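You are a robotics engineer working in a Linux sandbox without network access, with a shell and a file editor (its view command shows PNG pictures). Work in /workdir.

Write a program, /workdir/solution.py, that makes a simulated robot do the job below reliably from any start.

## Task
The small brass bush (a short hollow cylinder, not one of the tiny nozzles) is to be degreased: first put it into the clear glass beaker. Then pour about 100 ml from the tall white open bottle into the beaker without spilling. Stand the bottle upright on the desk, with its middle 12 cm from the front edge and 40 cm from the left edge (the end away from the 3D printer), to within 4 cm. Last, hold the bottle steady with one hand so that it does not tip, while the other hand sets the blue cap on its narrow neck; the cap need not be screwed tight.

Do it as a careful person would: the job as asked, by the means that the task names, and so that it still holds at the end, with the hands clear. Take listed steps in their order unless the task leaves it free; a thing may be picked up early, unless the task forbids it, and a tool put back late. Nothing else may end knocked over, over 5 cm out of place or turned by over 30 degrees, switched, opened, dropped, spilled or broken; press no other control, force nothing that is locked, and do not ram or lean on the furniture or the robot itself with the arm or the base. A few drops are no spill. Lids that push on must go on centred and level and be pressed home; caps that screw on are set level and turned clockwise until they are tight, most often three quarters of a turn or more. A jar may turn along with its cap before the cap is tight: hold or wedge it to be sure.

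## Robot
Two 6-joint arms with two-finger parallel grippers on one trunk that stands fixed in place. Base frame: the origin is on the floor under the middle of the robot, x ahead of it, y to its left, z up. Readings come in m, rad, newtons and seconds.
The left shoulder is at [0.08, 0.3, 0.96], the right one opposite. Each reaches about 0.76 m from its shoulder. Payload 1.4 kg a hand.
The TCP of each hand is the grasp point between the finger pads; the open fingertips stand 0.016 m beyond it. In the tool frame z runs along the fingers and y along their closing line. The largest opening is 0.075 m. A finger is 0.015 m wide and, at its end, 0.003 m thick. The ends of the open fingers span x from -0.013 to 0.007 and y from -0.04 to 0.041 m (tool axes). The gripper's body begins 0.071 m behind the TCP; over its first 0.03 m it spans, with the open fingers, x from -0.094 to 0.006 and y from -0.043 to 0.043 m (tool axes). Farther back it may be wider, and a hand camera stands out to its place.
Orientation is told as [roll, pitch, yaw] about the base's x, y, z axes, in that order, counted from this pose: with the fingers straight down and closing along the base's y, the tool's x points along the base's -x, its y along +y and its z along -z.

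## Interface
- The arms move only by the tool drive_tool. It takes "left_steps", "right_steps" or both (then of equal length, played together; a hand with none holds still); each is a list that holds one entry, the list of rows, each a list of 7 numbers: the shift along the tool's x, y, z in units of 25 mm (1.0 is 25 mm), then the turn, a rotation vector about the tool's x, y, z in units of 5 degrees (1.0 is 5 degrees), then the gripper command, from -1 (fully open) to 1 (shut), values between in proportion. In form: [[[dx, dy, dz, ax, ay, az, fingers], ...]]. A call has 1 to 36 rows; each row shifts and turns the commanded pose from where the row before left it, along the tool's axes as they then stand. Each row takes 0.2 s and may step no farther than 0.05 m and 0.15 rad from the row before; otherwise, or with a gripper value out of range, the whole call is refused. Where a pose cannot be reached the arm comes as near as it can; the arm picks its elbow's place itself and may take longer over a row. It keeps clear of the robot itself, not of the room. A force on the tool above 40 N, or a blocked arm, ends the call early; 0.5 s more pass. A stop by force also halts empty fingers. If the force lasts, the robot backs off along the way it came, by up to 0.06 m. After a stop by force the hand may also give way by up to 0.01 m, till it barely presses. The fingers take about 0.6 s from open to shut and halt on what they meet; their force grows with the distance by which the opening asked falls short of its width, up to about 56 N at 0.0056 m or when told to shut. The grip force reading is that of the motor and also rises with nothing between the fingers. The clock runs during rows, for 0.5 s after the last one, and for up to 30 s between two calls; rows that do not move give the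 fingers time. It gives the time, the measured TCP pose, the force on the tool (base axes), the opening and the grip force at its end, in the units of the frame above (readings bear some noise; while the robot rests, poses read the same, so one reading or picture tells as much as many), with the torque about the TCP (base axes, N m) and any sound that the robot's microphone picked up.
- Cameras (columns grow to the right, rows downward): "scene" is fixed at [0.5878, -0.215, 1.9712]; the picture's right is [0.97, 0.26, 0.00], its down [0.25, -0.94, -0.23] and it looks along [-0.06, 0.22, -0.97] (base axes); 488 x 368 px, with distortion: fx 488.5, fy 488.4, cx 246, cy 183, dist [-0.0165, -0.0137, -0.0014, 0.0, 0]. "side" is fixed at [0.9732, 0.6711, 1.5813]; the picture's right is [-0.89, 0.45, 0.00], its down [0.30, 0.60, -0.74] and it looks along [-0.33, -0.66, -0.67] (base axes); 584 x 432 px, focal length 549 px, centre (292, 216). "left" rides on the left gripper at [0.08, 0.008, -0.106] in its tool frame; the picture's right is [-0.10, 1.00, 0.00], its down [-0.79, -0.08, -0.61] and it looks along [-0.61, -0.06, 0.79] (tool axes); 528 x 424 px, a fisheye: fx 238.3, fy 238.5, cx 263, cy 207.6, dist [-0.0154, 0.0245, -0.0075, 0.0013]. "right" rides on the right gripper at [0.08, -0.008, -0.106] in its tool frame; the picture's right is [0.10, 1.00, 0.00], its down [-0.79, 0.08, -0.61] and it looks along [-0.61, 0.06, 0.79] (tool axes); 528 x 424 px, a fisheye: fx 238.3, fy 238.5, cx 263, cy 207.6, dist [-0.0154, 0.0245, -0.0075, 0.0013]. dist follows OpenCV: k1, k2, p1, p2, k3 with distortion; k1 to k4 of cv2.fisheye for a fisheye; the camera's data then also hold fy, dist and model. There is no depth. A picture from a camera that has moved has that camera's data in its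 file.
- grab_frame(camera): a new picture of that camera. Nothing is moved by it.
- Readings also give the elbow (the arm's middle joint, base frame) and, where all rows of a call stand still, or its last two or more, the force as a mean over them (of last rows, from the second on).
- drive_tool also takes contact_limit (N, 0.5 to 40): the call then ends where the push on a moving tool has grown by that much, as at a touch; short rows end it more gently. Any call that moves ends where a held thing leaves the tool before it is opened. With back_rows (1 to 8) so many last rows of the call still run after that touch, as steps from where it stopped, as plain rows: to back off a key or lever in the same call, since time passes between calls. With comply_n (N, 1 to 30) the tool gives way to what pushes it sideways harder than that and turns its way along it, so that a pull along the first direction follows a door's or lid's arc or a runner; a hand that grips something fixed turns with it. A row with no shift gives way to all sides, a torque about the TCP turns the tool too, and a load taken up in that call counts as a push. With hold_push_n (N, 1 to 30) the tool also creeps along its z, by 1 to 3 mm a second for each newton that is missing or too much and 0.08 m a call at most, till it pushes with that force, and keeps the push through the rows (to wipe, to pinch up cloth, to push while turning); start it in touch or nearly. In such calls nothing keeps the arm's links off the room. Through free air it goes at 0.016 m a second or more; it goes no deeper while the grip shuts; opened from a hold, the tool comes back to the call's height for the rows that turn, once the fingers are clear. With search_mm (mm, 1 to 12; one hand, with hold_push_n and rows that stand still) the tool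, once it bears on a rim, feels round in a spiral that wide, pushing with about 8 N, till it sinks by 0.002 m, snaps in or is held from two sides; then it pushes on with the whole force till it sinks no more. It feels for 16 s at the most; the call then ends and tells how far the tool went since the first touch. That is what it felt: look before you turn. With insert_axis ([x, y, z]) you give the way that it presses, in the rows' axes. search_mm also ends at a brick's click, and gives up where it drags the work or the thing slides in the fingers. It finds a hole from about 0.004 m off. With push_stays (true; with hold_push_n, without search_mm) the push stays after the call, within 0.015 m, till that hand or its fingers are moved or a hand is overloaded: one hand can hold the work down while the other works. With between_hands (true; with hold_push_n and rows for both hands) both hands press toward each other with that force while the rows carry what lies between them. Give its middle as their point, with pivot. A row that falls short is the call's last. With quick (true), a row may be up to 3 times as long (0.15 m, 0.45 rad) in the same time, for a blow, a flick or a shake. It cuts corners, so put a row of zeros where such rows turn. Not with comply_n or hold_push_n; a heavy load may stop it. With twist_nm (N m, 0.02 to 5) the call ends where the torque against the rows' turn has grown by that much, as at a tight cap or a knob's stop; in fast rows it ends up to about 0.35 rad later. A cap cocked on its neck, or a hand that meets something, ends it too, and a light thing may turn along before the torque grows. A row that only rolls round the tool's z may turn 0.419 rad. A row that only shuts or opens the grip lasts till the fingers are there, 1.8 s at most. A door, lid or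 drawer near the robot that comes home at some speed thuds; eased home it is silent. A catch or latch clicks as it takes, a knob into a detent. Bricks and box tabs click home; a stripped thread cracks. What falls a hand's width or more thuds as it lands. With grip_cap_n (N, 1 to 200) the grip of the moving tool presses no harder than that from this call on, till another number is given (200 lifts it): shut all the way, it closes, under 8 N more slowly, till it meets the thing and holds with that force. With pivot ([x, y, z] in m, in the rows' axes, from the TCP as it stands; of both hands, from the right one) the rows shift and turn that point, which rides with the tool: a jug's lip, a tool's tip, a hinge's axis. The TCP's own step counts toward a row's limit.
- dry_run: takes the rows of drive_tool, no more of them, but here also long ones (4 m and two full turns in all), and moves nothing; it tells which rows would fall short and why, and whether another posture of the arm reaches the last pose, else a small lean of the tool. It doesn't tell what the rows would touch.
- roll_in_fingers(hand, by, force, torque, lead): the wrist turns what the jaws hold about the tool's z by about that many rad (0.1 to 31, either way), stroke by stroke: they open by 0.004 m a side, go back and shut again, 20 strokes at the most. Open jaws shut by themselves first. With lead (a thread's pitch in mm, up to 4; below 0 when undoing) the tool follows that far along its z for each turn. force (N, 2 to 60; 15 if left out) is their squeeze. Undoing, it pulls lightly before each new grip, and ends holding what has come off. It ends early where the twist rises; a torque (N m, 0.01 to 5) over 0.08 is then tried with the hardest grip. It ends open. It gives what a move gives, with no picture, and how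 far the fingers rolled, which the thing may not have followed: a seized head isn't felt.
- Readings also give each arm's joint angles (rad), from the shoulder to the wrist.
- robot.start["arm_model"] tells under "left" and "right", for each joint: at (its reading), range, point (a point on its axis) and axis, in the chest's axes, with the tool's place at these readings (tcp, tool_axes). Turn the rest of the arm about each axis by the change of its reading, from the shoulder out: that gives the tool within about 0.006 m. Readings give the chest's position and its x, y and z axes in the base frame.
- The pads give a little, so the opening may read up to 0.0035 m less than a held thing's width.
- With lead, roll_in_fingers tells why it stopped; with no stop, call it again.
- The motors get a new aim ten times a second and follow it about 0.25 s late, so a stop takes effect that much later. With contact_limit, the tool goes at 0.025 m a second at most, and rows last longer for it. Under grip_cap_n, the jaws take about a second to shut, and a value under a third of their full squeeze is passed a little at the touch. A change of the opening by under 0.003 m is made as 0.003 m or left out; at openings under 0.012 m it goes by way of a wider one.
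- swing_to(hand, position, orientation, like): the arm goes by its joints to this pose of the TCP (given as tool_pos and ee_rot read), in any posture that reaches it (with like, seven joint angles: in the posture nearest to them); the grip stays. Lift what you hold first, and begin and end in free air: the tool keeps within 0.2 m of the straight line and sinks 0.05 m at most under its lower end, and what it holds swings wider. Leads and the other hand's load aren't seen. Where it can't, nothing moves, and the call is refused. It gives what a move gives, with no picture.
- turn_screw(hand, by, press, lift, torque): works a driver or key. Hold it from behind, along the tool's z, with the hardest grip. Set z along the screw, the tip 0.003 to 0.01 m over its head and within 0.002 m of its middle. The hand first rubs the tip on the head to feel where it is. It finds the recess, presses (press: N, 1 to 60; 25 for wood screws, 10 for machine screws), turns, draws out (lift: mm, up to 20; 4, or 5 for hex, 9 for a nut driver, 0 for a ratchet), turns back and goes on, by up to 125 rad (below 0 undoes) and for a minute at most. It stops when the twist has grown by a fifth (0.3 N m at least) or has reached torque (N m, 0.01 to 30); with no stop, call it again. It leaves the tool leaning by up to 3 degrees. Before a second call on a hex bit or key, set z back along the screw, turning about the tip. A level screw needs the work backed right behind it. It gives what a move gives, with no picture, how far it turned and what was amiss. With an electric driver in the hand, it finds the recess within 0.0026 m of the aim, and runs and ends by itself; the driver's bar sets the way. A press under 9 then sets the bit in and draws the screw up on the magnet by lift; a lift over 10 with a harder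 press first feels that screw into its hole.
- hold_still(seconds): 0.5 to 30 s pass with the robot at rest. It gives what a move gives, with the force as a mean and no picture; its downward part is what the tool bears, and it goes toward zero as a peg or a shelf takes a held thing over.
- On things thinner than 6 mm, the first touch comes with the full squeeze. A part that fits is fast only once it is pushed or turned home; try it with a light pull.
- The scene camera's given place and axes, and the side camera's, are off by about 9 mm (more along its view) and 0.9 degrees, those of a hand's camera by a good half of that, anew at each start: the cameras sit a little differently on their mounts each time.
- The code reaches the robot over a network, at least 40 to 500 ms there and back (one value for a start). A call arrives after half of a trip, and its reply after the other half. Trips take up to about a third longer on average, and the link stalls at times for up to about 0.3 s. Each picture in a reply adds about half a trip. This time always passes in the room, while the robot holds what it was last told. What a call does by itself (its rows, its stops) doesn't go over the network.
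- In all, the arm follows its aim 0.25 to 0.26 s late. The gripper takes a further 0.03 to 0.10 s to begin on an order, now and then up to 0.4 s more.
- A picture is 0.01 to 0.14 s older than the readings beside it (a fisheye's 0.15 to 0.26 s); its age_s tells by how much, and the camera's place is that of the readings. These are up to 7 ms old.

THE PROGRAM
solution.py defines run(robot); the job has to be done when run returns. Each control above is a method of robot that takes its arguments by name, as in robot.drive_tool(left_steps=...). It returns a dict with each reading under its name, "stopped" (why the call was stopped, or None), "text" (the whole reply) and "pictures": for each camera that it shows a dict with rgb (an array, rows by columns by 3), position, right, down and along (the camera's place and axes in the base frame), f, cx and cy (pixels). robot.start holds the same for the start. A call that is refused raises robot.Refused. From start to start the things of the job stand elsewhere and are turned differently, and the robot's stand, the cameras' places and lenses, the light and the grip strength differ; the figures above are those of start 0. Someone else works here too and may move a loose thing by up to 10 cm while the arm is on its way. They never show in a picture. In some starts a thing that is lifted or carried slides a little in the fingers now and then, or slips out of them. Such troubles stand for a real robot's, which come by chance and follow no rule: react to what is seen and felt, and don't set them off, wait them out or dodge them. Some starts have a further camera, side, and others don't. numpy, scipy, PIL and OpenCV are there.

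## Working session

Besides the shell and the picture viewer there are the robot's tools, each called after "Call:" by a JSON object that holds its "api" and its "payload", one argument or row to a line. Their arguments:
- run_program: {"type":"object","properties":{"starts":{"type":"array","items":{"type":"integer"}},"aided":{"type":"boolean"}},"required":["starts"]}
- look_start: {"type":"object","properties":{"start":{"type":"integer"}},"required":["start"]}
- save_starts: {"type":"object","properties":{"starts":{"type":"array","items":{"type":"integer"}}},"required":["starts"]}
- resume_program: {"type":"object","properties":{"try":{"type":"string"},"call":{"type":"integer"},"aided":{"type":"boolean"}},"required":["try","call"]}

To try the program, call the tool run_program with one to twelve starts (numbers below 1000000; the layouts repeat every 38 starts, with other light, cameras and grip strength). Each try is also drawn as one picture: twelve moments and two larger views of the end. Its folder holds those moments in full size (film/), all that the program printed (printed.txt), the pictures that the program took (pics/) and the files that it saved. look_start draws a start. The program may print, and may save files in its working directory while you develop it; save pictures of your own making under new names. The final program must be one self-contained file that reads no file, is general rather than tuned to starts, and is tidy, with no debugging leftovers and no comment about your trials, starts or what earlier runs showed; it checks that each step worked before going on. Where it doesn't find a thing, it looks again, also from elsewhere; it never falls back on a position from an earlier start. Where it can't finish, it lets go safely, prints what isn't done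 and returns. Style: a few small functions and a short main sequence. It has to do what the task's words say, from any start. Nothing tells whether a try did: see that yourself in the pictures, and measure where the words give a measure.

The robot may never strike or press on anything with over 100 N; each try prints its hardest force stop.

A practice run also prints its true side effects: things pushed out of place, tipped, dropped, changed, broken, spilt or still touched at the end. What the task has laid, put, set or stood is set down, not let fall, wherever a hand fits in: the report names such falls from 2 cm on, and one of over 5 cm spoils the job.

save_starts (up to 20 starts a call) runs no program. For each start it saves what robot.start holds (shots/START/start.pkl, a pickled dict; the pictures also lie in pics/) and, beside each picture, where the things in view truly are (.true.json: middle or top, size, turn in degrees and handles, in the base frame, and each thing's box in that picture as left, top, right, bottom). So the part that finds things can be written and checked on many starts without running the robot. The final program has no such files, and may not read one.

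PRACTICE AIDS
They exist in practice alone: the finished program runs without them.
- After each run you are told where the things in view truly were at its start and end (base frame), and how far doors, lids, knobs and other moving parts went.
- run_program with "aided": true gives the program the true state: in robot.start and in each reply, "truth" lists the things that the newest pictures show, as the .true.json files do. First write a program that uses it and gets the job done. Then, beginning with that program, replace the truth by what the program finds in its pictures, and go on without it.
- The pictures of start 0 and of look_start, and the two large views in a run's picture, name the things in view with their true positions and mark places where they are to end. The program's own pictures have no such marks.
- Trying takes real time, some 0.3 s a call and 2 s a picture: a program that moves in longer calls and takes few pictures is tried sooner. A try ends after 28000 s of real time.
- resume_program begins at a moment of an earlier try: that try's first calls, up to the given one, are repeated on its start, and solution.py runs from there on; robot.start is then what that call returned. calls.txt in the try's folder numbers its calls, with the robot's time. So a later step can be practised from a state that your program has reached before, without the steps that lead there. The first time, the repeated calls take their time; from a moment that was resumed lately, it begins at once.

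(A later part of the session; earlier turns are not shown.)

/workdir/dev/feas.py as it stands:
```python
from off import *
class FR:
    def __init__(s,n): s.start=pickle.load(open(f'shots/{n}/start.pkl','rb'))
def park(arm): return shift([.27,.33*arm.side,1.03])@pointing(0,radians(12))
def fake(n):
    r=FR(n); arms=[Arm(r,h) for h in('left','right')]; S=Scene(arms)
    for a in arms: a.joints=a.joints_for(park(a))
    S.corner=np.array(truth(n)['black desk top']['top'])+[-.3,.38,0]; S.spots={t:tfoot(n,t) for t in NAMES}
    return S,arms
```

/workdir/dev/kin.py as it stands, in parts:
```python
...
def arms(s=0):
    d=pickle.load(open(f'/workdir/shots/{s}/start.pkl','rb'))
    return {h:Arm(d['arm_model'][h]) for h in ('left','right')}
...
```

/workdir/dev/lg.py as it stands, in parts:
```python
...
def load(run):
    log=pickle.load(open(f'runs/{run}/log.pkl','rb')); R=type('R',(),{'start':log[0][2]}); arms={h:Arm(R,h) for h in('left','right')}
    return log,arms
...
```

```bash
cd /workdir/dev && cat t44.py && cat > t48.py <<'E'
# all moves of loose things by 'someone' in aided runs
from lg import *
np.set_printoptions(formatter={'float':lambda x:'%6.3f'%x},linewidth=220)
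N=0
for run in sys.argv[1:]:
    try: log,arms=load(run)
    except Exception as e: continue
    if not log[0][2].get('truth'): continue
    N+=1; prev={}
    for i,(n,k,r) in enumerate(log):
        if 'left_tool_pos' not in r: continue
        for t in r.get('truth',[]):
            if 'centre' not in t: continue
            c=np.array(t['centre']); p=prev.get(t['name']); prev[t['name']]=c
            if p is not None and norm((c-p)[:2])>.03 and abs(c[2]-p[2])<.003 and c[2]<.84 and min(norm(np.array(r[h+'_tool_pos'])-c) for h in arms)>.06 and i<400:
                rr=lambda q:[norm((q-a.base)[:2]) for a in arms.values()]
                print(run,i,t['name'],p[:2],(c-p)[:2],'r',np.array(rr(p)),'->',np.array(rr(c)))
print(N)
E
python3 t48.py $(cd ../runs; ls -d 016* 017* 018* 019* 020* 021* 022* 023* 024* 2>/dev/null)
```

```text
# Monte Carlo: bush moved at random; fault of the best grasp with and without the beaker in the way
from feas import *
import off
def seterr(a,deg):
    e=np.zeros(18); e[3]=radians(deg)
    e[15:]=place(skeleton(a.base,a.home)[1]-arm_model(a.base,a.home,e)[1]); a.errors=e; a.joints=a.joints_for(park(a))
off.plan_drop=lambda s,a:(0,None)
off.choose=lambda o,c:(min(x[0] for x in o),np.eye(4)[None],o[0][2],0)
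off.DBG=lambda *a,**k:F.append(a[1]) if 'plan_bush' in a[0] else 0
def fault(S):
    try: off.plan_bush(S)
    except Exception as e: print(e)
    return F[-1]
F=[]; R=[]; rng=np.random.default_rng(int(sys.argv[1]))
for n in range(38):
    S,arms=fake(n); b0=S.spots[BUSH].copy()
    for k in range(6):
        for a in arms: seterr(a,rng.choice([-1,1])*rng.uniform(0,6))
        while True:
            p=b0+(k>0)*place(turn(Z,rng.uniform(0,6.3))@shift(X*rng.uniform(.06,.1)))
            if all(norm(p-q)>t.radius+.025 for t,q in S.spots.items() if t is not BUSH) and p[0]<S.corner[0]+.58 or not k: break
        S.spots[BUSH]=p; f=g=fault(S)
        if f>.5: q=S.spots.pop(BEAKER); g=fault(S); S.spots[BEAKER]=q
        R.append((n,k,min(norm((p-a.base)[:2]) for a in arms),f,g))
np.save('/tmp/mc%s.npy'%sys.argv[1],R)
016_start1 0 pennant key tag [ 0.508  0.208] [ 0.092 -0.021] r [ 0.457  0.677] -> [ 0.552  0.727]
016_start1 2 pennant key tag [ 0.600  0.187] [-0.092  0.021] r [ 0.552  0.727] -> [ 0.457  0.677]
016_start1 4 pennant key tag [ 0.508  0.208] [ 0.092 -0.021] r [ 0.457  0.677] -> [ 0.552  0.727]
016_start1 6 pennant key tag [ 0.600  0.187] [-0.092  0.021] r [ 0.552  0.727] -> [ 0.457  0.677]
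016_start1 6 pennant key tag [ 0.508  0.208] [ 0.092 -0.021] r [ 0.457  0.677] -> [ 0.552  0.727]
016_start1 7 pennant key tag [ 0.600  0.187] [-0.092  0.021] r [ 0.552  0.727] -> [ 0.457  0.677]
016_start1 7 pennant key tag [ 0.508  0.208] [ 0.092 -0.021] r [ 0.457  0.677] -> [ 0.552  0.727]
016_start1 9 pennant key tag [ 0.600  0.187] [-0.092  0.021] r [ 0.552  0.727] -> [ 0.457  0.677]
016_start1 9 pennant key tag [ 0.508  0.208] [ 0.092 -0.021] r [ 0.457  0.677] -> [ 0.552  0.727]
016_start1 10 pennant key tag [ 0.600  0.187] [-0.092  0.021] r [ 0.552  0.727] -> [ 0.457  0.677]
016_start1 10 pennant key tag [ 0.508  0.208] [ 0.092 -0.021] r [ 0.457  0.677] -> [ 0.552  0.727]
016_start1 12 pennant key tag [ 0.600  0.187] [-0.092  0.021] r [ 0.552  0.727] -> [ 0.457  0.677]
016_start1 12 pennant key tag [ 0.508  0.208] [ 0.092 -0.021] r [ 0.457  0.677] -> [ 0.552  0.727]
016_start1 13 pennant key tag [ 0.600  0.187] [-0.092  0.021] r [ 0.552  0.727] -> [ 0.457  0.677]
016_start1 13 pennant key tag [ 0.508  0.208] [ 0.092 -0.021] r [ 0.457  0.677] -> [ 0.552  0.727]
016_start1 14 pennant key tag [ 0.600  0.187] [-0.092  0.021] r [ 0.552  0.727] -> [ 0.457  0.677]
016_start1 14 pennant key tag [ 0.508  0.208] [ 0.092 -0.021] r [ 0.457  0.677] -> [ 0.552  0.727]
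016_start1 16 pennant key tag [ 0.600  0.187] [-0.092  0.021] r [ 0.552  0.727] -> [ 0.457  0.677]
016_start1 16 pennant key tag [ 0.508  0.208] [ 0.092 -0.021] r [ 0.457  0.677] -> [ 0.552  0.727]
016_start1 17 pennant key tag [ 0.600  0.187] [-0.092  0.021] r [ 0.552  0.727] -> [ 0.457  0.677]
016_start1 17 pennant key tag [ 0.508  0.208] [ 0.092 -0.021] r [ 0.457  0.677] -> [ 0.552  0.727]
016_start1 19 pennant key tag [ 0.600  0.187] [-0.092  0.021] r [ 0.552  0.727] -> [ 0.457  0.677]
016_start1 23 pennant key tag [ 0.508  0.208] [ 0.092 -0.021] r [ 0.457  0.677] -> [ 0.552  0.727]
016_start1 24 pennant key tag [ 0.600  0.187] [-0.092  0.021] r [ 0.552  0.727] -> [ 0.457  0.677]
016_start1 24 pennant key tag [ 0.508  0.208] [ 0.092 -0.021] r [ 0.457  0.677] -> [ 0.552  0.727]
016_start1 26 pennant key tag [ 0.600  0.187] [-0.092  0.021] r [ 0.552  0.727] -> [ 0.457  0.677]
016_start1 29 pennant key tag [ 0.508  0.208] [ 0.092 -0.021] r [ 0.457  0.677] -> [ 0.552  0.727]
016_start1 29 brass nozzle [ 0.643 -0.150] [-0.027 -0.022] r [ 0.736  0.602] -> [ 0.729  0.571]
016_start1 30 pennant key tag [ 0.600  0.187] [-0.092  0.021] r [ 0.552  0.727] -> [ 0.457  0.677]
016_start1 30 pennant key tag [ 0.508  0.208] [ 0.092 -0.021] r [ 0.457  0.677] -> [ 0.552  0.727]
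016_start1 30 brass nozzle [ 0.643 -0.150] [-0.027 -0.022] r [ 0.736  0.602] -> [ 0.729  0.571]
016_start1 31 pennant key tag [ 0.600  0.187] [-0.092  0.021] r [ 0.552  0.727] -> [ 0.457  0.677]
016_start1 31 pennant key tag [ 0.508  0.208] [ 0.092 -0.021] r [ 0.457  0.677] -> [ 0.552  0.727]
016_start1 31 brass nozzle [ 0.643 -0.150] [-0.027 -0.022] r [ 0.736  0.602] -> [ 0.729  0.571]
016_start1 33 pennant key tag [ 0.600  0.187] [-0.092  0.021] r [ 0.552  0.727] -> [ 0.457  0.677]
016_start1 33 pennant key tag [ 0.508  0.208] [ 0.092 -0.021] r [ 0.457  0.677] -> [ 0.552  0.727]
016_start1 33 brass nozzle [ 0.643 -0.150] [-0.027 -0.022] r [ 0.736  0.602] -> [ 0.729  0.571]
016_start1 34 pennant key tag [ 0.600  0.187] [-0.092  0.021] r [ 0.552  0.727] -> [ 0.457  0.677]
016_start1 34 pennant key tag [ 0.508  0.208] [ 0.092 -0.021] r [ 0.457  0.677] -> [ 0.552  0.727]
016_start1 34 brass nozzle [ 0.643 -0.150] [-0.027 -0.022] r [ 0.736  0.602] -> [ 0.729  0.571]
016_start1 36 pennant key tag [ 0.600  0.187] [-0.092  0.021] r [ 0.552  0.727] -> [ 0.457  0.677]
016_start1 38 pennant key tag [ 0.508  0.208] [ 0.092 -0.021] r [ 0.457  0.677] -> [ 0.552  0.727]
016_start1 38 pennant key tag [ 0.600  0.187] [-0.092  0.021] r [ 0.552  0.727] -> [ 0.457  0.677]
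016_start1 38 brass nozzle [ 0.616 -0.172] [ 0.027  0.022] r [ 0.729  0.571] -> [ 0.736  0.602]
016_start1 39 pennant key tag [ 0.508  0.208] [ 0.092 -0.021] r [ 0.457  0.677] -> [ 0.552  0.727]
016_start1 39 pennant key tag [ 0.600  0.187] [-0.092  0.021] r [ 0.552  0.727] -> [ 0.457  0.677]
016_start1 39 brass nozzle [ 0.616 -0.172] [ 0.027  0.022] r [ 0.729  0.571] -> [ 0.736  0.602]
016_start1 40 pennant key tag [ 0.508  0.208] [ 0.092 -0.021] r [ 0.457  0.677] -> [ 0.552  0.727]
016_start1 40 pennant key tag [ 0.600  0.187] [-0.092  0.021] r [ 0.552  0.727] -> [ 0.457  0.677]
016_start1 40 brass nozzle [ 0.616 -0.172] [ 0.027  0.022] r [ 0.729  0.571] -> [ 0.736  0.602]
016_start1 42 pennant key tag [ 0.508  0.208] [ 0.092 -0.021] r [ 0.457  0.677] -> [ 0.552  0.727]
016_start1 42 pennant key tag [ 0.600  0.187] [-0.092  0.021] r [ 0.552  0.727] -> [ 0.457  0.677]
016_start1 42 brass nozzle [ 0.616 -0.172] [ 0.027  0.022] r [ 0.729  0.571] -> [ 0.736  0.602]
016_start1 43 pennant key tag [ 0.508  0.208] [ 0.092 -0.021] r [ 0.457  0.677] -> [ 0.552  0.727]
016_start1 43 pennant key tag [ 0.600  0.187] [-0.092  0.021] r [ 0.552  0.727] -> [ 0.457  0.677]
016_start1 43 brass nozzle [ 0.616 -0.172] [ 0.027  0.022] r [ 0.729  0.571] -> [ 0.736  0.602]
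016_start1 44 pennant key tag [ 0.508  0.208] [ 0.092 -0.021] r [ 0.457  0.677] -> [ 0.552  0.727]
016_start1 44 pennant key tag [ 0.600  0.187] [-0.092  0.021] r [ 0.552  0.727] -> [ 0.457  0.677]
016_start1 44 brass nozzle [ 0.616 -0.172] [ 0.027  0.022] r [ 0.729  0.571] -> [ 0.736  0.602]
016_start1 45 pennant key tag [ 0.508  0.208] [ 0.092 -0.021] r [ 0.457  0.677] -> [ 0.552  0.727]
016_start1 45 pennant key tag [ 0.600  0.187] [-0.092  0.021] r [ 0.552  0.727] -> [ 0.457  0.677]
016_start1 45 brass nozzle [ 0.616 -0.172] [ 0.027  0.022] r [ 0.729  0.571] -> [ 0.736  0.602]
016_start1 46 pennant key tag [ 0.508  0.208] [ 0.092 -0.021] r [ 0.457  0.677] -> [ 0.552  0.727]
016_start1 46 pennant key tag [ 0.600  0.187] [-0.092  0.021] r [ 0.552  0.727] -> [ 0.457  0.677]
016_start1 46 brass nozzle [ 0.616 -0.172] [ 0.027  0.022] r [ 0.729  0.571] -> [ 0.736  0.602]
016_start1 47 pennant key tag [ 0.508  0.208] [ 0.092 -0.021] r [ 0.457  0.677] -> [ 0.552  0.727]
016_start1 47 pennant key tag [ 0.600  0.187] [-0.092  0.021] r [ 0.552  0.727] -> [ 0.457  0.677]
016_start1 47 brass nozzle [ 0.616 -0.172] [ 0.027  0.022] r [ 0.729  0.571] -> [ 0.736  0.602]
016_start1 49 pennant key tag [ 0.508  0.208] [ 0.092 -0.021] r [ 0.457  0.677] -> [ 0.552  0.727]
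016_start1 49 pennant key tag [ 0.600  0.187] [-0.092  0.021] r [ 0.552  0.727] -> [ 0.457  0.677]
016_start1 49 brass nozzle [ 0.616 -0.172] [ 0.027  0.022] r [ 0.729  0.571] -> [ 0.736  0.602]
016_start1 50 pennant key tag [ 0.508  0.208] [ 0.092 -0.021] r [ 0.457  0.677] -> [ 0.552  0.727]
016_start1 50 pennant key tag [ 0.600  0.187] [-0.092  0.021] r [ 0.552  0.727] -> [ 0.457  0.677]
016_start1 50 brass nozzle [ 0.616 -0.172] [ 0.027  0.022] r [ 0.729  0.571] -> [ 0.736  0.602]
016_start1 51 pennant key tag [ 0.508  0.208] [ 0.092 -0.021] r [ 0.457  0.677] -> [ 0.552  0.727]
016_start1 51 pennant key tag [ 0.600  0.187] [-0.092  0.021] r [ 0.552  0.727] -> [ 0.457  0.677]
016_start1 51 brass nozzle [ 0.616 -0.172] [ 0.027  0.022] r [ 0.729  0.571] -> [ 0.736  0.602]
016_start1 52 pennant key tag [ 0.508  0.208] [ 0.092 -0.021] r [ 0.457  0.677] -> [ 0.552  0.727]
016_start1 52 pennant key tag [ 0.600  0.187] [-0.092  0.021] r [ 0.552  0.727] -> [ 0.457  0.677]
016_start1 52 brass nozzle [ 0.616 -0.172] [ 0.027  0.022] r [ 0.729  0.571] -> [ 0.736  0.602]
016_start1 53 pennant key tag [ 0.508  0.208] [ 0.092 -0.021] r [ 0.457  0.677] -> [ 0.552  0.727]
016_start1 53 pennant key tag [ 0.600  0.187] [-0.092  0.021] r [ 0.552  0.727] -> [ 0.457  0.677]
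016_start1 53 brass nozzle [ 0.616 -0.172] [ 0.027  0.022] r [ 0.729  0.571] -> [ 0.736  0.602]
016_start1 55 pennant key tag [ 0.508  0.208] [ 0.092 -0.021] r [ 0.457  0.677] -> [ 0.552  0.727]
016_start1 55 pennant key tag [ 0.600  0.187] [-0.092  0.021] r [ 0.552  0.727] -> [ 0.457  0.677]
016_start1 55 brass nozzle [ 0.616 -0.172] [ 0.027  0.022] r [ 0.729  0.571] -> [ 0.736  0.602]
016_start1 56 pennant key tag [ 0.508  0.208] [ 0.092 -0.021] r [ 0.457  0.677] -> [ 0.552  0.727]
016_start1 56 pennant key tag [ 0.600  0.187] [-0.092  0.021] r [ 0.552  0.727] -> [ 0.457  0.677]
016_start1 56 brass nozzle [ 0.616 -0.172] [ 0.027  0.022] r [ 0.729  0.571] -> [ 0.736  0.602]
016_start1 57 pennant key tag [ 0.508  0.208] [ 0.092 -0.021] r [ 0.457  0.677] -> [ 0.552  0.727]
016_start1 57 pennant key tag [ 0.600  0.187] [-0.092  0.021] r [ 0.552  0.727] -> [ 0.457  0.677]
016_start1 57 brass nozzle [ 0.616 -0.172] [ 0.027  0.022] r [ 0.729  0.571] -> [ 0.736  0.602]
016_start1 58 pennant key tag [ 0.508  0.208] [ 0.092 -0.021] r [ 0.457  0.677] -> [ 0.552  0.727]
016_start1 58 pennant key tag [ 0.600  0.187] [-0.092  0.021] r [ 0.552  0.727] -> [ 0.457  0.677]
016_start1 58 brass nozzle [ 0.616 -0.172] [ 0.027  0.022] r [ 0.729  0.571] -> [ 0.736  0.602]
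016_start1 59 pennant key tag [ 0.508  0.208] [ 0.092 -0.021] r [ 0.457  0.677] -> [ 0.552  0.727]
016_start1 59 pennant key tag [ 0.600  0.187] [-0.092  0.021] r [ 0.552  0.727] -> [ 0.457  0.677]
016_start1 59 brass nozzle [ 0.616 -0.172] [ 0.027  0.022] r [ 0.729  0.571] -> [ 0.736  0.602]
016_start1 60 pennant key tag [ 0.508  0.208] [ 0.092 -0.021] r [ 0.457  0.677] -> [ 0.552  0.727]
016_start1 60 pennant key tag [ 0.600  0.187] [-0.092  0.021] r [ 0.552  0.727] -> [ 0.457  0.677]
016_start1 60 brass nozzle [ 0.616 -0.172] [ 0.027  0.022] r [ 0.729  0.571] -> [ 0.736  0.602]
016_start1 61 pennant key tag [ 0.508  0.208] [ 0.092 -0.021] r [ 0.457  0.677] -> [ 0.552  0.727]
016_start1 61 pennant key tag [ 0.600  0.187] [-0.092  0.021] r [ 0.552  0.727] -> [ 0.457  0.677]
016_start1 61 brass nozzle [ 0.616 -0.172] [ 0.027  0.022] r [ 0.729  0.571] -> [ 0.736  0.602]
016_start1 62 pennant key tag [ 0.508  0.208] [ 0.092 -0.021] r [ 0.457  0.677] -> [ 0.552  0.727]
016_start1 62 pennant key tag [ 0.600  0.187] [-0.092  0.021] r [ 0.552  0.727] -> [ 0.457  0.677]
016_start1 62 brass nozzle [ 0.616 -0.172] [ 0.027  0.022] r [ 0.729  0.571] -> [ 0.736  0.602]
016_start1 63 pennant key tag [ 0.508  0.208] [ 0.092 -0.021] r [ 0.457  0.677] -> [ 0.552  0.727]
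016_start1 63 pennant key tag [ 0.600  0.187] [-0.092  0.021] r [ 0.552  0.727] -> [ 0.457  0.677]
016_start1 63 brass nozzle [ 0.616 -0.172] [ 0.027  0.022] r [ 0.729  0.571] -> [ 0.736  0.602]
016_start1 64 pennant key tag [ 0.508  0.208] [ 0.092 -0.021] r [ 0.457  0.677] -> [ 0.552  0.727]
016_start1 64 pennant key tag [ 0.600  0.187] [-0.092  0.021] r [ 0.552  0.727] -> [ 0.457  0.677]
016_start1 64 brass nozzle [ 0.643 -0.150] [-0.027 -0.022] r [ 0.736  0.602] -> [ 0.729  0.571]
016_start1 65 pennant key tag [ 0.508  0.208] [ 0.092 -0.021] r [ 0.457  0.677] -> [ 0.552  0.727]
016_start1 65 pennant key tag [ 0.600  0.187] [-0.092  0.021] r [ 0.552  0.727] -> [ 0.457  0.677]
016_start1 65 brass nozzle [ 0.643 -0.150] [-0.027 -0.022] r [ 0.736  0.602] -> [ 0.729  0.571]
016_start1 66 pennant key tag [ 0.508  0.208] [ 0.092 -0.021] r [ 0.457  0.677] -> [ 0.552  0.727]
016_start1 66 pennant key tag [ 0.600  0.187] [-0.092  0.021] r [ 0.552  0.727] -> [ 0.457  0.677]
016_start1 66 brass nozzle [ 0.643 -0.150] [-0.027 -0.022] r [ 0.736  0.602] -> [ 0.729  0.571]
016_start1 67 pennant key tag [ 0.508  0.208] [ 0.092 -0.021] r [ 0.457  0.677] -> [ 0.552  0.727]
016_start1 67 pennant key tag [ 0.600  0.187] [-0.092  0.021] r [ 0.552  0.727] -> [ 0.457  0.677]
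016_start1 67 brass nozzle [ 0.643 -0.150] [-0.027 -0.022] r [ 0.736  0.602] -> [ 0.729  0.571]
016_start1 69 pennant key tag [ 0.508  0.208] [ 0.092 -0.021] r [ 0.457  0.677] -> [ 0.552  0.727]
016_start1 69 pennant key tag [ 0.600  0.187] [-0.092  0.021] r [ 0.552  0.727] -> [ 0.457  0.677]
016_start1 69 brass nozzle [ 0.643 -0.150] [-0.027 -0.022] r [ 0.736  0.602] -> [ 0.729  0.571]
016_start1 70 pennant key tag [ 0.508  0.208] [ 0.092 -0.021] r [ 0.457  0.677] -> [ 0.552  0.727]
016_start1 70 pennant key tag [ 0.600  0.187] [-0.092  0.021] r [ 0.552  0.727] -> [ 0.457  0.677]
016_start1 70 brass nozzle [ 0.643 -0.150] [-0.027 -0.022] r [ 0.736  0.602] -> [ 0.729  0.571]
016_start1 71 pennant key tag [ 0.508  0.208] [ 0.092 -0.021] r [ 0.457  0.677] -> [ 0.552  0.727]
016_start1 71 pennant key tag [ 0.600  0.187] [-0.092  0.021] r [ 0.552  0.727] -> [ 0.457  0.677]
016_start1 71 brass nozzle [ 0.643 -0.150] [-0.027 -0.022] r [ 0.736  0.602] -> [ 0.729  0.571]
016_start1 72 pennant key tag [ 0.508  0.208] [ 0.092 -0.021] r [ 0.457  0.677] -> [ 0.552  0.727]
016_start1 72 pennant key tag [ 0.600  0.187] [-0.092  0.021] r [ 0.552  0.727] -> [ 0.457  0.677]
016_start1 72 brass nozzle [ 0.643 -0.150] [-0.027 -0.022] r [ 0.736  0.602] -> [ 0.729  0.571]
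016_start1 73 pennant key tag [ 0.508  0.208] [ 0.092 -0.021] r [ 0.457  0.677] -> [ 0.552  0.727]
016_start1 73 pennant key tag [ 0.600  0.187] [-0.092  0.021] r [ 0.552  0.727] -> [ 0.457  0.677]
016_start1 73 brass nozzle [ 0.643 -0.150] [-0.027 -0.022] r [ 0.736  0.602] -> [ 0.729  0.571]
016_start1 74 pennant key tag [ 0.508  0.208] [ 0.092 -0.021] r [ 0.457  0.677] -> [ 0.552  0.727]
016_start1 74 pennant key tag [ 0.600  0.187] [-0.092  0.021] r [ 0.552  0.727] -> [ 0.457  0.677]
016_start1 74 brass nozzle [ 0.643 -0.150] [-0.027 -0.022] r [ 0.736  0.602] -> [ 0.729  0.571]
016_start1 76 pennant key tag [ 0.508  0.208] [ 0.092 -0.021] r [ 0.457  0.677] -> [ 0.552  0.727]
< truncated lines 167-23592 >
...092  0.021] r [ 0.552  0.727] -> [ 0.457  0.677]
024_start206 210 brass nozzle [ 0.616 -0.172] [ 0.027  0.022] r [ 0.729  0.571] -> [ 0.736  0.602]
024_start206 210 pennant key tag [ 0.508  0.208] [ 0.092 -0.021] r [ 0.457  0.677] -> [ 0.552  0.727]
024_start206 210 pennant key tag [ 0.600  0.187] [-0.092  0.021] r [ 0.552  0.727] -> [ 0.457  0.677]
024_start206 211 brass nozzle [ 0.616 -0.172] [ 0.027  0.022] r [ 0.729  0.571] -> [ 0.736  0.602]
024_start206 211 pennant key tag [ 0.508  0.208] [ 0.092 -0.021] r [ 0.457  0.677] -> [ 0.552  0.727]
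024_start206 211 pennant key tag [ 0.600  0.187] [-0.092  0.021] r [ 0.552  0.727] -> [ 0.457  0.677]
024_start206 212 brass nozzle [ 0.616 -0.172] [ 0.027  0.022] r [ 0.729  0.571] -> [ 0.736  0.602]
024_start206 212 pennant key tag [ 0.508  0.208] [ 0.092 -0.021] r [ 0.457  0.677] -> [ 0.552  0.727]
024_start206 212 pennant key tag [ 0.600  0.187] [-0.092  0.021] r [ 0.552  0.727] -> [ 0.457  0.677]
024_start206 213 brass nozzle [ 0.616 -0.172] [ 0.027  0.022] r [ 0.729  0.571] -> [ 0.736  0.602]
024_start206 213 pennant key tag [ 0.508  0.208] [ 0.092 -0.021] r [ 0.457  0.677] -> [ 0.552  0.727]
024_start206 213 pennant key tag [ 0.600  0.187] [-0.092  0.021] r [ 0.552  0.727] -> [ 0.457  0.677]
024_start206 214 brass nozzle [ 0.616 -0.172] [ 0.027  0.022] r [ 0.729  0.571] -> [ 0.736  0.602]
024_start206 214 pennant key tag [ 0.508  0.208] [ 0.092 -0.021] r [ 0.457  0.677] -> [ 0.552  0.727]
024_start206 214 pennant key tag [ 0.600  0.187] [-0.092  0.021] r [ 0.552  0.727] -> [ 0.457  0.677]
024_start206 215 brass nozzle [ 0.616 -0.172] [ 0.027  0.022] r [ 0.729  0.571] -> [ 0.736  0.602]
024_start206 215 pennant key tag [ 0.508  0.208] [ 0.092 -0.021] r [ 0.457  0.677] -> [ 0.552  0.727]
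024_start206 215 pennant key tag [ 0.600  0.187] [-0.092  0.021] r [ 0.552  0.727] -> [ 0.457  0.677]
024_start206 217 brass nozzle [ 0.616 -0.172] [ 0.027  0.022] r [ 0.729  0.571] -> [ 0.736  0.602]
024_start206 217 pennant key tag [ 0.508  0.208] [ 0.092 -0.021] r [ 0.457  0.677] -> [ 0.552  0.727]
024_start206 217 pennant key tag [ 0.600  0.187] [-0.092  0.021] r [ 0.552  0.727] -> [ 0.457  0.677]
024_start206 218 brass nozzle [ 0.616 -0.172] [ 0.027  0.022] r [ 0.729  0.571] -> [ 0.736  0.602]
024_start206 218 pennant key tag [ 0.508  0.208] [ 0.092 -0.021] r [ 0.457  0.677] -> [ 0.552  0.727]
024_start206 218 pennant key tag [ 0.600  0.187] [-0.092  0.021] r [ 0.552  0.727] -> [ 0.457  0.677]
024_start206 219 brass nozzle [ 0.616 -0.172] [ 0.027  0.022] r [ 0.729  0.571] -> [ 0.736  0.602]
024_start206 219 pennant key tag [ 0.508  0.208] [ 0.092 -0.021] r [ 0.457  0.677] -> [ 0.552  0.727]
024_start206 219 pennant key tag [ 0.600  0.187] [-0.092  0.021] r [ 0.552  0.727] -> [ 0.457  0.677]
024_start206 220 brass nozzle [ 0.616 -0.172] [ 0.027  0.022] r [ 0.729  0.571] -> [ 0.736  0.602]
024_start206 220 pennant key tag [ 0.508  0.208] [ 0.092 -0.021] r [ 0.457  0.677] -> [ 0.552  0.727]
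024_start206 220 pennant key tag [ 0.600  0.187] [-0.092  0.021] r [ 0.552  0.727] -> [ 0.457  0.677]
024_start206 221 brass nozzle [ 0.616 -0.172] [ 0.027  0.022] r [ 0.729  0.571] -> [ 0.736  0.602]
024_start206 221 pennant key tag [ 0.508  0.208] [ 0.092 -0.021] r [ 0.457  0.677] -> [ 0.552  0.727]
024_start206 221 pennant key tag [ 0.600  0.187] [-0.092  0.021] r [ 0.552  0.727] -> [ 0.457  0.677]
024_start206 222 brass nozzle [ 0.616 -0.172] [ 0.027  0.022] r [ 0.729  0.571] -> [ 0.736  0.602]
024_start206 222 pennant key tag [ 0.508  0.208] [ 0.092 -0.021] r [ 0.457  0.677] -> [ 0.552  0.727]
024_start206 222 pennant key tag [ 0.600  0.187] [-0.092  0.021] r [ 0.552  0.727] -> [ 0.457  0.677]
024_start206 223 brass nozzle [ 0.616 -0.172] [ 0.027  0.022] r [ 0.729  0.571] -> [ 0.736  0.602]
024_start206 223 pennant key tag [ 0.508  0.208] [ 0.092 -0.021] r [ 0.457  0.677] -> [ 0.552  0.727]
024_start206 223 pennant key tag [ 0.600  0.187] [-0.092  0.021] r [ 0.552  0.727] -> [ 0.457  0.677]
024_start206 224 brass nozzle [ 0.616 -0.172] [ 0.027  0.022] r [ 0.729  0.571] -> [ 0.736  0.602]
024_start206 224 pennant key tag [ 0.508  0.208] [ 0.092 -0.021] r [ 0.457  0.677] -> [ 0.552  0.727]
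024_start206 224 pennant key tag [ 0.600  0.187] [-0.092  0.021] r [ 0.552  0.727] -> [ 0.457  0.677]
024_start206 225 brass nozzle [ 0.616 -0.172] [ 0.027  0.022] r [ 0.729  0.571] -> [ 0.736  0.602]
024_start206 225 pennant key tag [ 0.508  0.208] [ 0.092 -0.021] r [ 0.457  0.677] -> [ 0.552  0.727]
024_start206 225 pennant key tag [ 0.600  0.187] [-0.092  0.021] r [ 0.552  0.727] -> [ 0.457  0.677]
024_start206 226 brass nozzle [ 0.616 -0.172] [ 0.027  0.022] r [ 0.729  0.571] -> [ 0.736  0.602]
024_start206 226 pennant key tag [ 0.508  0.208] [ 0.092 -0.021] r [ 0.457  0.677] -> [ 0.552  0.727]
024_start206 226 pennant key tag [ 0.600  0.187] [-0.092  0.021] r [ 0.552  0.727] -> [ 0.457  0.677]
024_start206 227 brass nozzle [ 0.616 -0.172] [ 0.027  0.022] r [ 0.729  0.571] -> [ 0.736  0.602]
024_start206 227 pennant key tag [ 0.508  0.208] [ 0.092 -0.021] r [ 0.457  0.677] -> [ 0.552  0.727]
024_start206 227 pennant key tag [ 0.600  0.187] [-0.092  0.021] r [ 0.552  0.727] -> [ 0.457  0.677]
024_start206 228 brass nozzle [ 0.616 -0.172] [ 0.027  0.022] r [ 0.729  0.571] -> [ 0.736  0.602]
024_start206 228 pennant key tag [ 0.508  0.208] [ 0.092 -0.021] r [ 0.457  0.677] -> [ 0.552  0.727]
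024_start206 228 pennant key tag [ 0.600  0.187] [-0.092  0.021] r [ 0.552  0.727] -> [ 0.457  0.677]
024_start206 229 brass nozzle [ 0.616 -0.172] [ 0.027  0.022] r [ 0.729  0.571] -> [ 0.736  0.602]
024_start206 229 pennant key tag [ 0.508  0.208] [ 0.092 -0.021] r [ 0.457  0.677] -> [ 0.552  0.727]
024_start206 229 pennant key tag [ 0.600  0.187] [-0.092  0.021] r [ 0.552  0.727] -> [ 0.457  0.677]
024_start206 232 brass nozzle [ 0.616 -0.172] [ 0.027  0.022] r [ 0.729  0.571] -> [ 0.736  0.602]
024_start206 232 pennant key tag [ 0.508  0.208] [ 0.092 -0.021] r [ 0.457  0.677] -> [ 0.552  0.727]
024_start206 232 pennant key tag [ 0.600  0.187] [-0.092  0.021] r [ 0.552  0.727] -> [ 0.457  0.677]
024_start206 233 brass nozzle [ 0.616 -0.172] [ 0.027  0.022] r [ 0.729  0.571] -> [ 0.736  0.602]
024_start206 233 pennant key tag [ 0.508  0.208] [ 0.092 -0.021] r [ 0.457  0.677] -> [ 0.552  0.727]
024_start206 233 pennant key tag [ 0.600  0.187] [-0.092  0.021] r [ 0.552  0.727] -> [ 0.457  0.677]
024_start206 234 brass nozzle [ 0.616 -0.172] [ 0.027  0.022] r [ 0.729  0.571] -> [ 0.736  0.602]
024_start206 234 pennant key tag [ 0.508  0.208] [ 0.092 -0.021] r [ 0.457  0.677] -> [ 0.552  0.727]
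024_start206 234 pennant key tag [ 0.600  0.187] [-0.092  0.021] r [ 0.552  0.727] -> [ 0.457  0.677]
024_start206 236 brass nozzle [ 0.616 -0.172] [ 0.027  0.022] r [ 0.729  0.571] -> [ 0.736  0.602]
024_start206 236 pennant key tag [ 0.508  0.208] [ 0.092 -0.021] r [ 0.457  0.677] -> [ 0.552  0.727]
024_start206 236 pennant key tag [ 0.600  0.187] [-0.092  0.021] r [ 0.552  0.727] -> [ 0.457  0.677]
024_start73 0 pennant key tag [ 0.458  0.308] [ 0.092 -0.021] r [ 0.398  0.727] -> [ 0.490  0.765]
024_start73 2 pennant key tag [ 0.550  0.287] [-0.092  0.021] r [ 0.490  0.765] -> [ 0.398  0.727]
024_start73 9 pennant key tag [ 0.458  0.308] [ 0.092 -0.021] r [ 0.398  0.727] -> [ 0.490  0.765]
024_start73 9 pennant key tag [ 0.550  0.287] [-0.092  0.021] r [ 0.490  0.765] -> [ 0.398  0.727]
024_start73 10 pennant key tag [ 0.458  0.308] [ 0.092 -0.021] r [ 0.398  0.727] -> [ 0.490  0.765]
024_start73 10 pennant key tag [ 0.550  0.287] [-0.092  0.021] r [ 0.490  0.765] -> [ 0.398  0.727]
024_start73 12 pennant key tag [ 0.458  0.308] [ 0.092 -0.021] r [ 0.398  0.727] -> [ 0.490  0.765]
024_start73 12 pennant key tag [ 0.550  0.287] [-0.092  0.021] r [ 0.490  0.765] -> [ 0.398  0.727]
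024_start73 13 pennant key tag [ 0.458  0.308] [ 0.092 -0.021] r [ 0.398  0.727] -> [ 0.490  0.765]
024_start73 13 pennant key tag [ 0.550  0.287] [-0.092  0.021] r [ 0.490  0.765] -> [ 0.398  0.727]
024_start73 14 pennant key tag [ 0.458  0.308] [ 0.092 -0.021] r [ 0.398  0.727] -> [ 0.490  0.765]
024_start73 14 pennant key tag [ 0.550  0.287] [-0.092  0.021] r [ 0.490  0.765] -> [ 0.398  0.727]
024_start73 16 brass nozzle [ 0.593 -0.050] [-0.027 -0.022] r [ 0.638  0.589] -> [ 0.628  0.555]
024_start73 17 brass nozzle [ 0.593 -0.050] [-0.027 -0.022] r [ 0.638  0.589] -> [ 0.628  0.555]
024_start73 24 brass nozzle [ 0.593 -0.050] [-0.027 -0.022] r [ 0.638  0.589] -> [ 0.628  0.555]
024_start73 26 brass nozzle [ 0.593 -0.050] [-0.027 -0.022] r [ 0.638  0.589] -> [ 0.628  0.555]
024_start73 27 brass nozzle [ 0.593 -0.050] [-0.027 -0.022] r [ 0.638  0.589] -> [ 0.628  0.555]
024_start73 29 brass nozzle [ 0.593 -0.050] [-0.027 -0.022] r [ 0.638  0.589] -> [ 0.628  0.555]
024_start73 29 pennant key tag [ 0.458  0.308] [ 0.092 -0.021] r [ 0.398  0.727] -> [ 0.490  0.765]
024_start73 29 pennant key tag [ 0.550  0.287] [-0.092  0.021] r [ 0.490  0.765] -> [ 0.398  0.727]
024_start73 30 brass nozzle [ 0.593 -0.050] [-0.027 -0.022] r [ 0.638  0.589] -> [ 0.628  0.555]
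024_start73 30 pennant key tag [ 0.458  0.308] [ 0.092 -0.021] r [ 0.398  0.727] -> [ 0.490  0.765]
024_start73 30 pennant key tag [ 0.550  0.287] [-0.092  0.021] r [ 0.490  0.765] -> [ 0.398  0.727]
024_start73 31 brass nozzle [ 0.593 -0.050] [-0.027 -0.022] r [ 0.638  0.589] -> [ 0.628  0.555]
024_start73 31 pennant key tag [ 0.458  0.308] [ 0.092 -0.021] r [ 0.398  0.727] -> [ 0.490  0.765]
024_start73 31 pennant key tag [ 0.550  0.287] [-0.092  0.021] r [ 0.490  0.765] -> [ 0.398  0.727]
024_start73 33 brass nozzle [ 0.593 -0.050] [-0.027 -0.022] r [ 0.638  0.589] -> [ 0.628  0.555]
024_start73 33 pennant key tag [ 0.458  0.308] [ 0.092 -0.021] r [ 0.398  0.727] -> [ 0.490  0.765]
024_start73 33 pennant key tag [ 0.550  0.287] [-0.092  0.021] r [ 0.490  0.765] -> [ 0.398  0.727]
024_start73 34 brass nozzle [ 0.593 -0.050] [-0.027 -0.022] r [ 0.638  0.589] -> [ 0.628  0.555]
024_start73 34 pennant key tag [ 0.458  0.308] [ 0.092 -0.021] r [ 0.398  0.727] -> [ 0.490  0.765]
024_start73 34 pennant key tag [ 0.550  0.287] [-0.092  0.021] r [ 0.490  0.765] -> [ 0.398  0.727]
024_start73 41 brass nozzle [ 0.566 -0.072] [ 0.027  0.022] r [ 0.628  0.555] -> [ 0.638  0.589]
024_start73 42 pennant key tag [ 0.458  0.308] [ 0.092 -0.021] r [ 0.398  0.727] -> [ 0.490  0.765]
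024_start73 42 pennant key tag [ 0.550  0.287] [-0.092  0.021] r [ 0.490  0.765] -> [ 0.398  0.727]
024_start73 43 brass nozzle [ 0.566 -0.072] [ 0.027  0.022] r [ 0.628  0.555] -> [ 0.638  0.589]
024_start73 43 pennant key tag [ 0.458  0.308] [ 0.092 -0.021] r [ 0.398  0.727] -> [ 0.490  0.765]
024_start73 43 pennant key tag [ 0.550  0.287] [-0.092  0.021] r [ 0.490  0.765] -> [ 0.398  0.727]
024_start73 45 brass nozzle [ 0.566 -0.072] [ 0.027  0.022] r [ 0.628  0.555] -> [ 0.638  0.589]
024_start73 45 pennant key tag [ 0.458  0.308] [ 0.092 -0.021] r [ 0.398  0.727] -> [ 0.490  0.765]
024_start73 45 pennant key tag [ 0.550  0.287] [-0.092  0.021] r [ 0.490  0.765] -> [ 0.398  0.727]
024_start73 46 brass nozzle [ 0.566 -0.072] [ 0.027  0.022] r [ 0.628  0.555] -> [ 0.638  0.589]
024_start73 46 pennant key tag [ 0.458  0.308] [ 0.092 -0.021] r [ 0.398  0.727] -> [ 0.490  0.765]
024_start73 46 pennant key tag [ 0.550  0.287] [-0.092  0.021] r [ 0.490  0.765] -> [ 0.398  0.727]
024_start73 47 brass nozzle [ 0.566 -0.072] [ 0.027  0.022] r [ 0.628  0.555] -> [ 0.638  0.589]
024_start73 47 pennant key tag [ 0.458  0.308] [ 0.092 -0.021] r [ 0.398  0.727] -> [ 0.490  0.765]
024_start73 47 pennant key tag [ 0.550  0.287] [-0.092  0.021] r [ 0.490  0.765] -> [ 0.398  0.727]
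024_start73 49 brass nozzle [ 0.566 -0.072] [ 0.027  0.022] r [ 0.628  0.555] -> [ 0.638  0.589]
024_start73 49 pennant key tag [ 0.458  0.308] [ 0.092 -0.021] r [ 0.398  0.727] -> [ 0.490  0.765]
024_start73 49 pennant key tag [ 0.550  0.287] [-0.092  0.021] r [ 0.490  0.765] -> [ 0.398  0.727]
024_start73 50 brass bush [ 0.702  0.038] [ 0.022  0.068] r [ 0.693  0.726] -> [ 0.692  0.778]
024_start73 50 brass nozzle [ 0.566 -0.072] [ 0.027  0.022] r [ 0.628  0.555] -> [ 0.638  0.589]
024_start73 50 pennant key tag [ 0.458  0.308] [ 0.092 -0.021] r [ 0.398  0.727] -> [ 0.490  0.765]
024_start73 50 pennant key tag [ 0.550  0.287] [-0.092  0.021] r [ 0.490  0.765] -> [ 0.398  0.727]
024_start73 51 brass nozzle [ 0.566 -0.072] [ 0.027  0.022] r [ 0.628  0.555] -> [ 0.638  0.589]
024_start73 51 pennant key tag [ 0.458  0.308] [ 0.092 -0.021] r [ 0.398  0.727] -> [ 0.490  0.765]
024_start73 51 pennant key tag [ 0.550  0.287] [-0.092  0.021] r [ 0.490  0.765] -> [ 0.398  0.727]
024_start73 52 brass nozzle [ 0.566 -0.072] [ 0.027  0.022] r [ 0.628  0.555] -> [ 0.638  0.589]
024_start73 52 pennant key tag [ 0.458  0.308] [ 0.092 -0.021] r [ 0.398  0.727] -> [ 0.490  0.765]
024_start73 52 pennant key tag [ 0.550  0.287] [-0.092  0.021] r [ 0.490  0.765] -> [ 0.398  0.727]
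024_start73 54 brass nozzle [ 0.566 -0.072] [ 0.027  0.022] r [ 0.628  0.555] -> [ 0.638  0.589]
024_start73 54 pennant key tag [ 0.458  0.308] [ 0.092 -0.021] r [ 0.398  0.727] -> [ 0.490  0.765]
024_start73 54 pennant key tag [ 0.550  0.287] [-0.092  0.021] r [ 0.490  0.765] -> [ 0.398  0.727]
024_start73 55 brass nozzle [ 0.566 -0.072] [ 0.027  0.022] r [ 0.628  0.555] -> [ 0.638  0.589]
024_start73 55 pennant key tag [ 0.458  0.308] [ 0.092 -0.021] r [ 0.398  0.727] -> [ 0.490  0.765]
024_start73 55 pennant key tag [ 0.550  0.287] [-0.092  0.021] r [ 0.490  0.765] -> [ 0.398  0.727]
024_start73 56 brass nozzle [ 0.566 -0.072] [ 0.027  0.022] r [ 0.628  0.555] -> [ 0.638  0.589]
024_start73 56 pennant key tag [ 0.458  0.308] [ 0.092 -0.021] r [ 0.398  0.727] -> [ 0.490  0.765]
024_start73 57 brass nozzle [ 0.593 -0.050] [-0.027 -0.022] r [ 0.638  0.589] -> [ 0.628  0.555]
024_start73 57 pennant key tag [ 0.550  0.287] [-0.092  0.021] r [ 0.490  0.765] -> [ 0.398  0.727]
024_start73 63 brass nozzle [ 0.566 -0.072] [ 0.027  0.022] r [ 0.628  0.555] -> [ 0.638  0.589]
024_start73 63 pennant key tag [ 0.458  0.308] [ 0.092 -0.021] r [ 0.398  0.727] -> [ 0.490  0.765]
024_start73 63 pennant key tag [ 0.550  0.287] [-0.092  0.021] r [ 0.490  0.765] -> [ 0.398  0.727]
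024_start73 64 brass nozzle [ 0.566 -0.072] [ 0.027  0.022] r [ 0.628  0.555] -> [ 0.638  0.589]
024_start73 64 pennant key tag [ 0.458  0.308] [ 0.092 -0.021] r [ 0.398  0.727] -> [ 0.490  0.765]
024_start73 64 pennant key tag [ 0.550  0.287] [-0.092  0.021] r [ 0.490  0.765] -> [ 0.398  0.727]
024_start73 66 brass nozzle [ 0.566 -0.072] [ 0.027  0.022] r [ 0.628  0.555] -> [ 0.638  0.589]
024_start73 66 pennant key tag [ 0.458  0.308] [ 0.092 -0.021] r [ 0.398  0.727] -> [ 0.490  0.765]
024_start73 67 brass nozzle [ 0.566 -0.072] [ 0.027  0.022] r [ 0.628  0.555] -> [ 0.638  0.589]
024_start73 67 pennant key tag [ 0.550  0.287] [-0.092  0.021] r [ 0.490  0.765] -> [ 0.398  0.727]
65
```

```bash
cd /workdir/dev && sed -i "s/if 'centre' not in t: continue/if 'centre' not in t or not any(w in t['name'] for w in ('bush','beaker','white','blue')) or 'tag' in t['name'] or 'spray' in t['name']: continue/" t48.py && python3 t48.py $(cd ../runs; ls -d 016* 017* 018* 019* 020* 021* 022* 023* 024* 2>/dev/null) | cut -c1-150 | head -40
```

```text
016_start9 84 lab beaker [ 0.569  0.089] [-0.035  0.011] r [ 0.551  0.641] -> [ 0.514  0.620]
017_start54 50 brass bush [ 0.721 -0.031] [ 0.083  0.014] r [ 0.739  0.714] -> [ 0.809  0.796]
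018_start73 49 brass bush [ 0.728  0.039] [ 0.054  0.002] r [ 0.717  0.749] -> [ 0.767  0.798]
021_start129 48 brass bush [ 0.772  0.207] [ 0.046 -0.055] r [ 0.718  0.874] -> [ 0.772  0.883]
021_start131 58 brass bush [ 0.769  0.221] [-0.031  0.002] r [ 0.713  0.880] -> [ 0.682  0.856]
022_start141 41 brass bush [ 0.685  0.116] [-0.051  0.038] r [ 0.652  0.751] -> [ 0.592  0.732]
022_start150 46 brass bush [ 0.614  0.077] [ 0.013 -0.031] r [ 0.597  0.670] -> [ 0.621  0.664]
022_start151 50 brass bush [ 0.718  0.052] [-0.066  0.020] r [ 0.703  0.746] -> [ 0.634  0.699]
023_start165 57 brass bush [ 0.739  0.052] [-0.048  0.035] r [ 0.723  0.765] -> [ 0.666  0.740]
024_start177 43 brass bush [ 0.769  0.170] [-0.021 -0.052] r [ 0.721  0.851] -> [ 0.712  0.805]
024_start187 52 brass bush [ 0.702  0.038] [ 0.067  0.001] r [ 0.693  0.726] -> [ 0.756  0.786]
024_start73 50 brass bush [ 0.702  0.038] [ 0.022  0.068] r [ 0.693  0.726] -> [ 0.692  0.778]
65
```

```bash
cd /workdir && cp solution.py dev/solution_drag.py && grep -n "drag" solution.py | head; sed -n "/^def plan_drag/,/^def plan_drop/p" solution.py; cat dev/x20.py; for s in 129 182 206 177; do echo == $s; grep -v "glance\|  at \|land" runs/024_start$s/dbg.txt | cut -c1-160 | head -14; done
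```

```text
1130:def plan_drag(scene):
1142:    DBG('  plan_drag', [(round(f, 2), a.name, w is not None and np.degrees(Rotation.from_matrix(w[-1][:3, :3]).as_euler('ZYZ') * [1, -1, 1] + [0, np.pi, 0]).round()) for f, w, a in options])
1150:    way, arm = plan_drag(scene)
1157:        DBG('  drag', (1e3 * place(arm.pose - touch)).round(1))
def plan_drag(scene):
    """The way on which shut fingers come down on the bush's top and draw it back, from its foot; and the arm."""
    spot, options = scene.spots[BUSH], []
    yaw, tilt, roll, short = grid(radians(np.arange(-40, 41, 10)), radians(np.arange(51, 79, 3)),
                                  radians(np.arange(-45, 46, 15)), (-0.002, 0.001, 0.004))
    for arm in scene.free_arms():
        touch = (turn(Z, yaw) @ shift(BUSH.height * Z - np.outer(short, X))
                 @ pointing(0, tilt) @ turn(Z, roll) @ shift(-FINGERTIP * [1, 0, 1]))
        stops = shift([(-0.04, 0, 0.05), (-0.01, 0, 0.018), (0, 0, 0.003), (-0.04, 0, 0)])
        ways = turn(Z, arm.azimuth(spot)) @ stops @ touch[:, None]
        faults = risk(scene.space(arm, [BUSH]).margins(shift(spot) @ ways, Hand(0))) + 50 * short + 0.1 * roll ** 2
        options.append(best_of(faults, ways) + (arm,))
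    DBG('  plan_drag', [(round(f, 2), a.name, w is not None and np.degrees(Rotation.from_matrix(w[-1][:3, :3]).as_euler('ZYZ') * [1, -1, 1] + [0, np.pi, 0]).round()) for f, w, a in options])
    return choose(options, 'the bush is out of reach')[1:]


def take_bush(scene):
    """Picks up the bush. Where it lies too far off for that, a fingertip draws it nearer first."""
    with suppress(NoWay):
        return pick_up(scene, BUSH, plan_bush, 20)
    way, arm = plan_drag(scene)
    arm.open(0)
    foot = close_in(scene, arm, BUSH, way[:-1])
    touch, drawn = shift(foot) @ way[-2:]
    arm.land(touch)
    for pose in line(touch, drawn, 0.008):
        arm.press(pose, 0)
        DBG('  drag', (1e3 * place(arm.pose - touch)).round(1))
    scene.spots[BUSH] = on_desk(foot + place(arm.pose - touch))
    arm.glide(shift(0.04 * Z) @ arm.pose)
    raise Setback('the bush had to be drawn nearer')


def plan_drop(scene, arm):

_pb=plan_bush; _n=[]
def plan_bush(scene):
    if not _n or (scene.spots[BUSH][:2]==_n[0][:2]).all():
        _n.append(scene.spots[BUSH].copy()); raise NoWay('forced')
    return _pb(scene)
STEPS=STEPS[:1]
== 129
  pic 0 (call 5) left
  pic 1 (call 8) left
  pic 2 (call 11) left
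  pic 3 (call 15) left
  pic 4 (call 18) left
  pic 5 (call 22) right
  pic 6 (call 25) right
  pic 7 (call 28) right
  pic 8 (call 32) right
  pic 9 (call 35) right
bottle 0.89 cap 0.87 brass bush 0.92 beaker 0.86 [0.397 0.349 0.75] [3, 3]
  plan_drag [(np.float64(-0.06), 'left', array([-16, 57, 30])), (np.float64(inf), 'right', array([-3, 51, -45]))]
  pic 10 (call 41) left
    watch brass bush 1.0 0.8 [-4.1 -2.4 0.4]
== 182
  pic 0 (call 5) left
  pic 1 (call 8) left
  pic 2 (call 11) left
  pic 3 (call 15) left
  pic 4 (call 18) left
  pic 5 (call 22) right
  pic 6 (call 25) right
  pic 7 (call 28) right
  pic 8 (call 32) right
  pic 9 (call 35) right
bottle 0.89 cap 0.88 brass bush 0.93 beaker 0.71 [0.396 0.349 0.75] [3, 3]
  plan_drag [(np.float64(0.05), 'left', array([-5, 63, -45])), (np.float64(inf), 'right', array([-10, 51, -45]))]
  pic 10 (call 42) left
    watch brass bush 1.0 0.77 [-3.1 -3.7 1]
== 206
  pic 0 (call 5) left
  pic 1 (call 8) left
  pic 2 (call 11) left
  pic 3 (call 15) left
  pic 4 (call 18) left
  pic 5 (call 22) right
  pic 6 (call 25) right
  pic 7 (call 28) right
  pic 8 (call 32) right
  pic 9 (call 35) right
bottle 0.8 cap 1.0 brass bush 0.94 beaker 0.81 [0.345 0.298 0.75] [3, 3]
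  plan_drag [(np.float64(0.01), 'left', array([-27, 66, 45])), (np.float64(0.06), 'right', array([22, 60, 30]))]
  pic 10 (call 42) left
    watch brass bush 1.0 0.71 [-3.9 -0.3 -0.2]
== 177
  pic 0 (call 5) left
  pic 1 (call 8) left
  pic 2 (call 11) left
  pic 3 (call 15) left
  pic 4 (call 18) left
  pic 5 (call 22) right
  pic 6 (call 25) right
  pic 7 (call 28) right
  pic 8 (call 32) right
  pic 9 (call 35) right
bottle 0.94 cap 1.0 brass bush 0.75 beaker 0.91 [0.447 0.349 0.75] [3, 3]
  plan_drag [(np.float64(-0.02), 'left', array([-0, 60, -45])), (np.float64(inf), 'right', array([-6, 51, -45]))]
  pic 10 (call 41) left
    watch brass bush 1.0 0.8 [-5 -6.6 -0.6]
```

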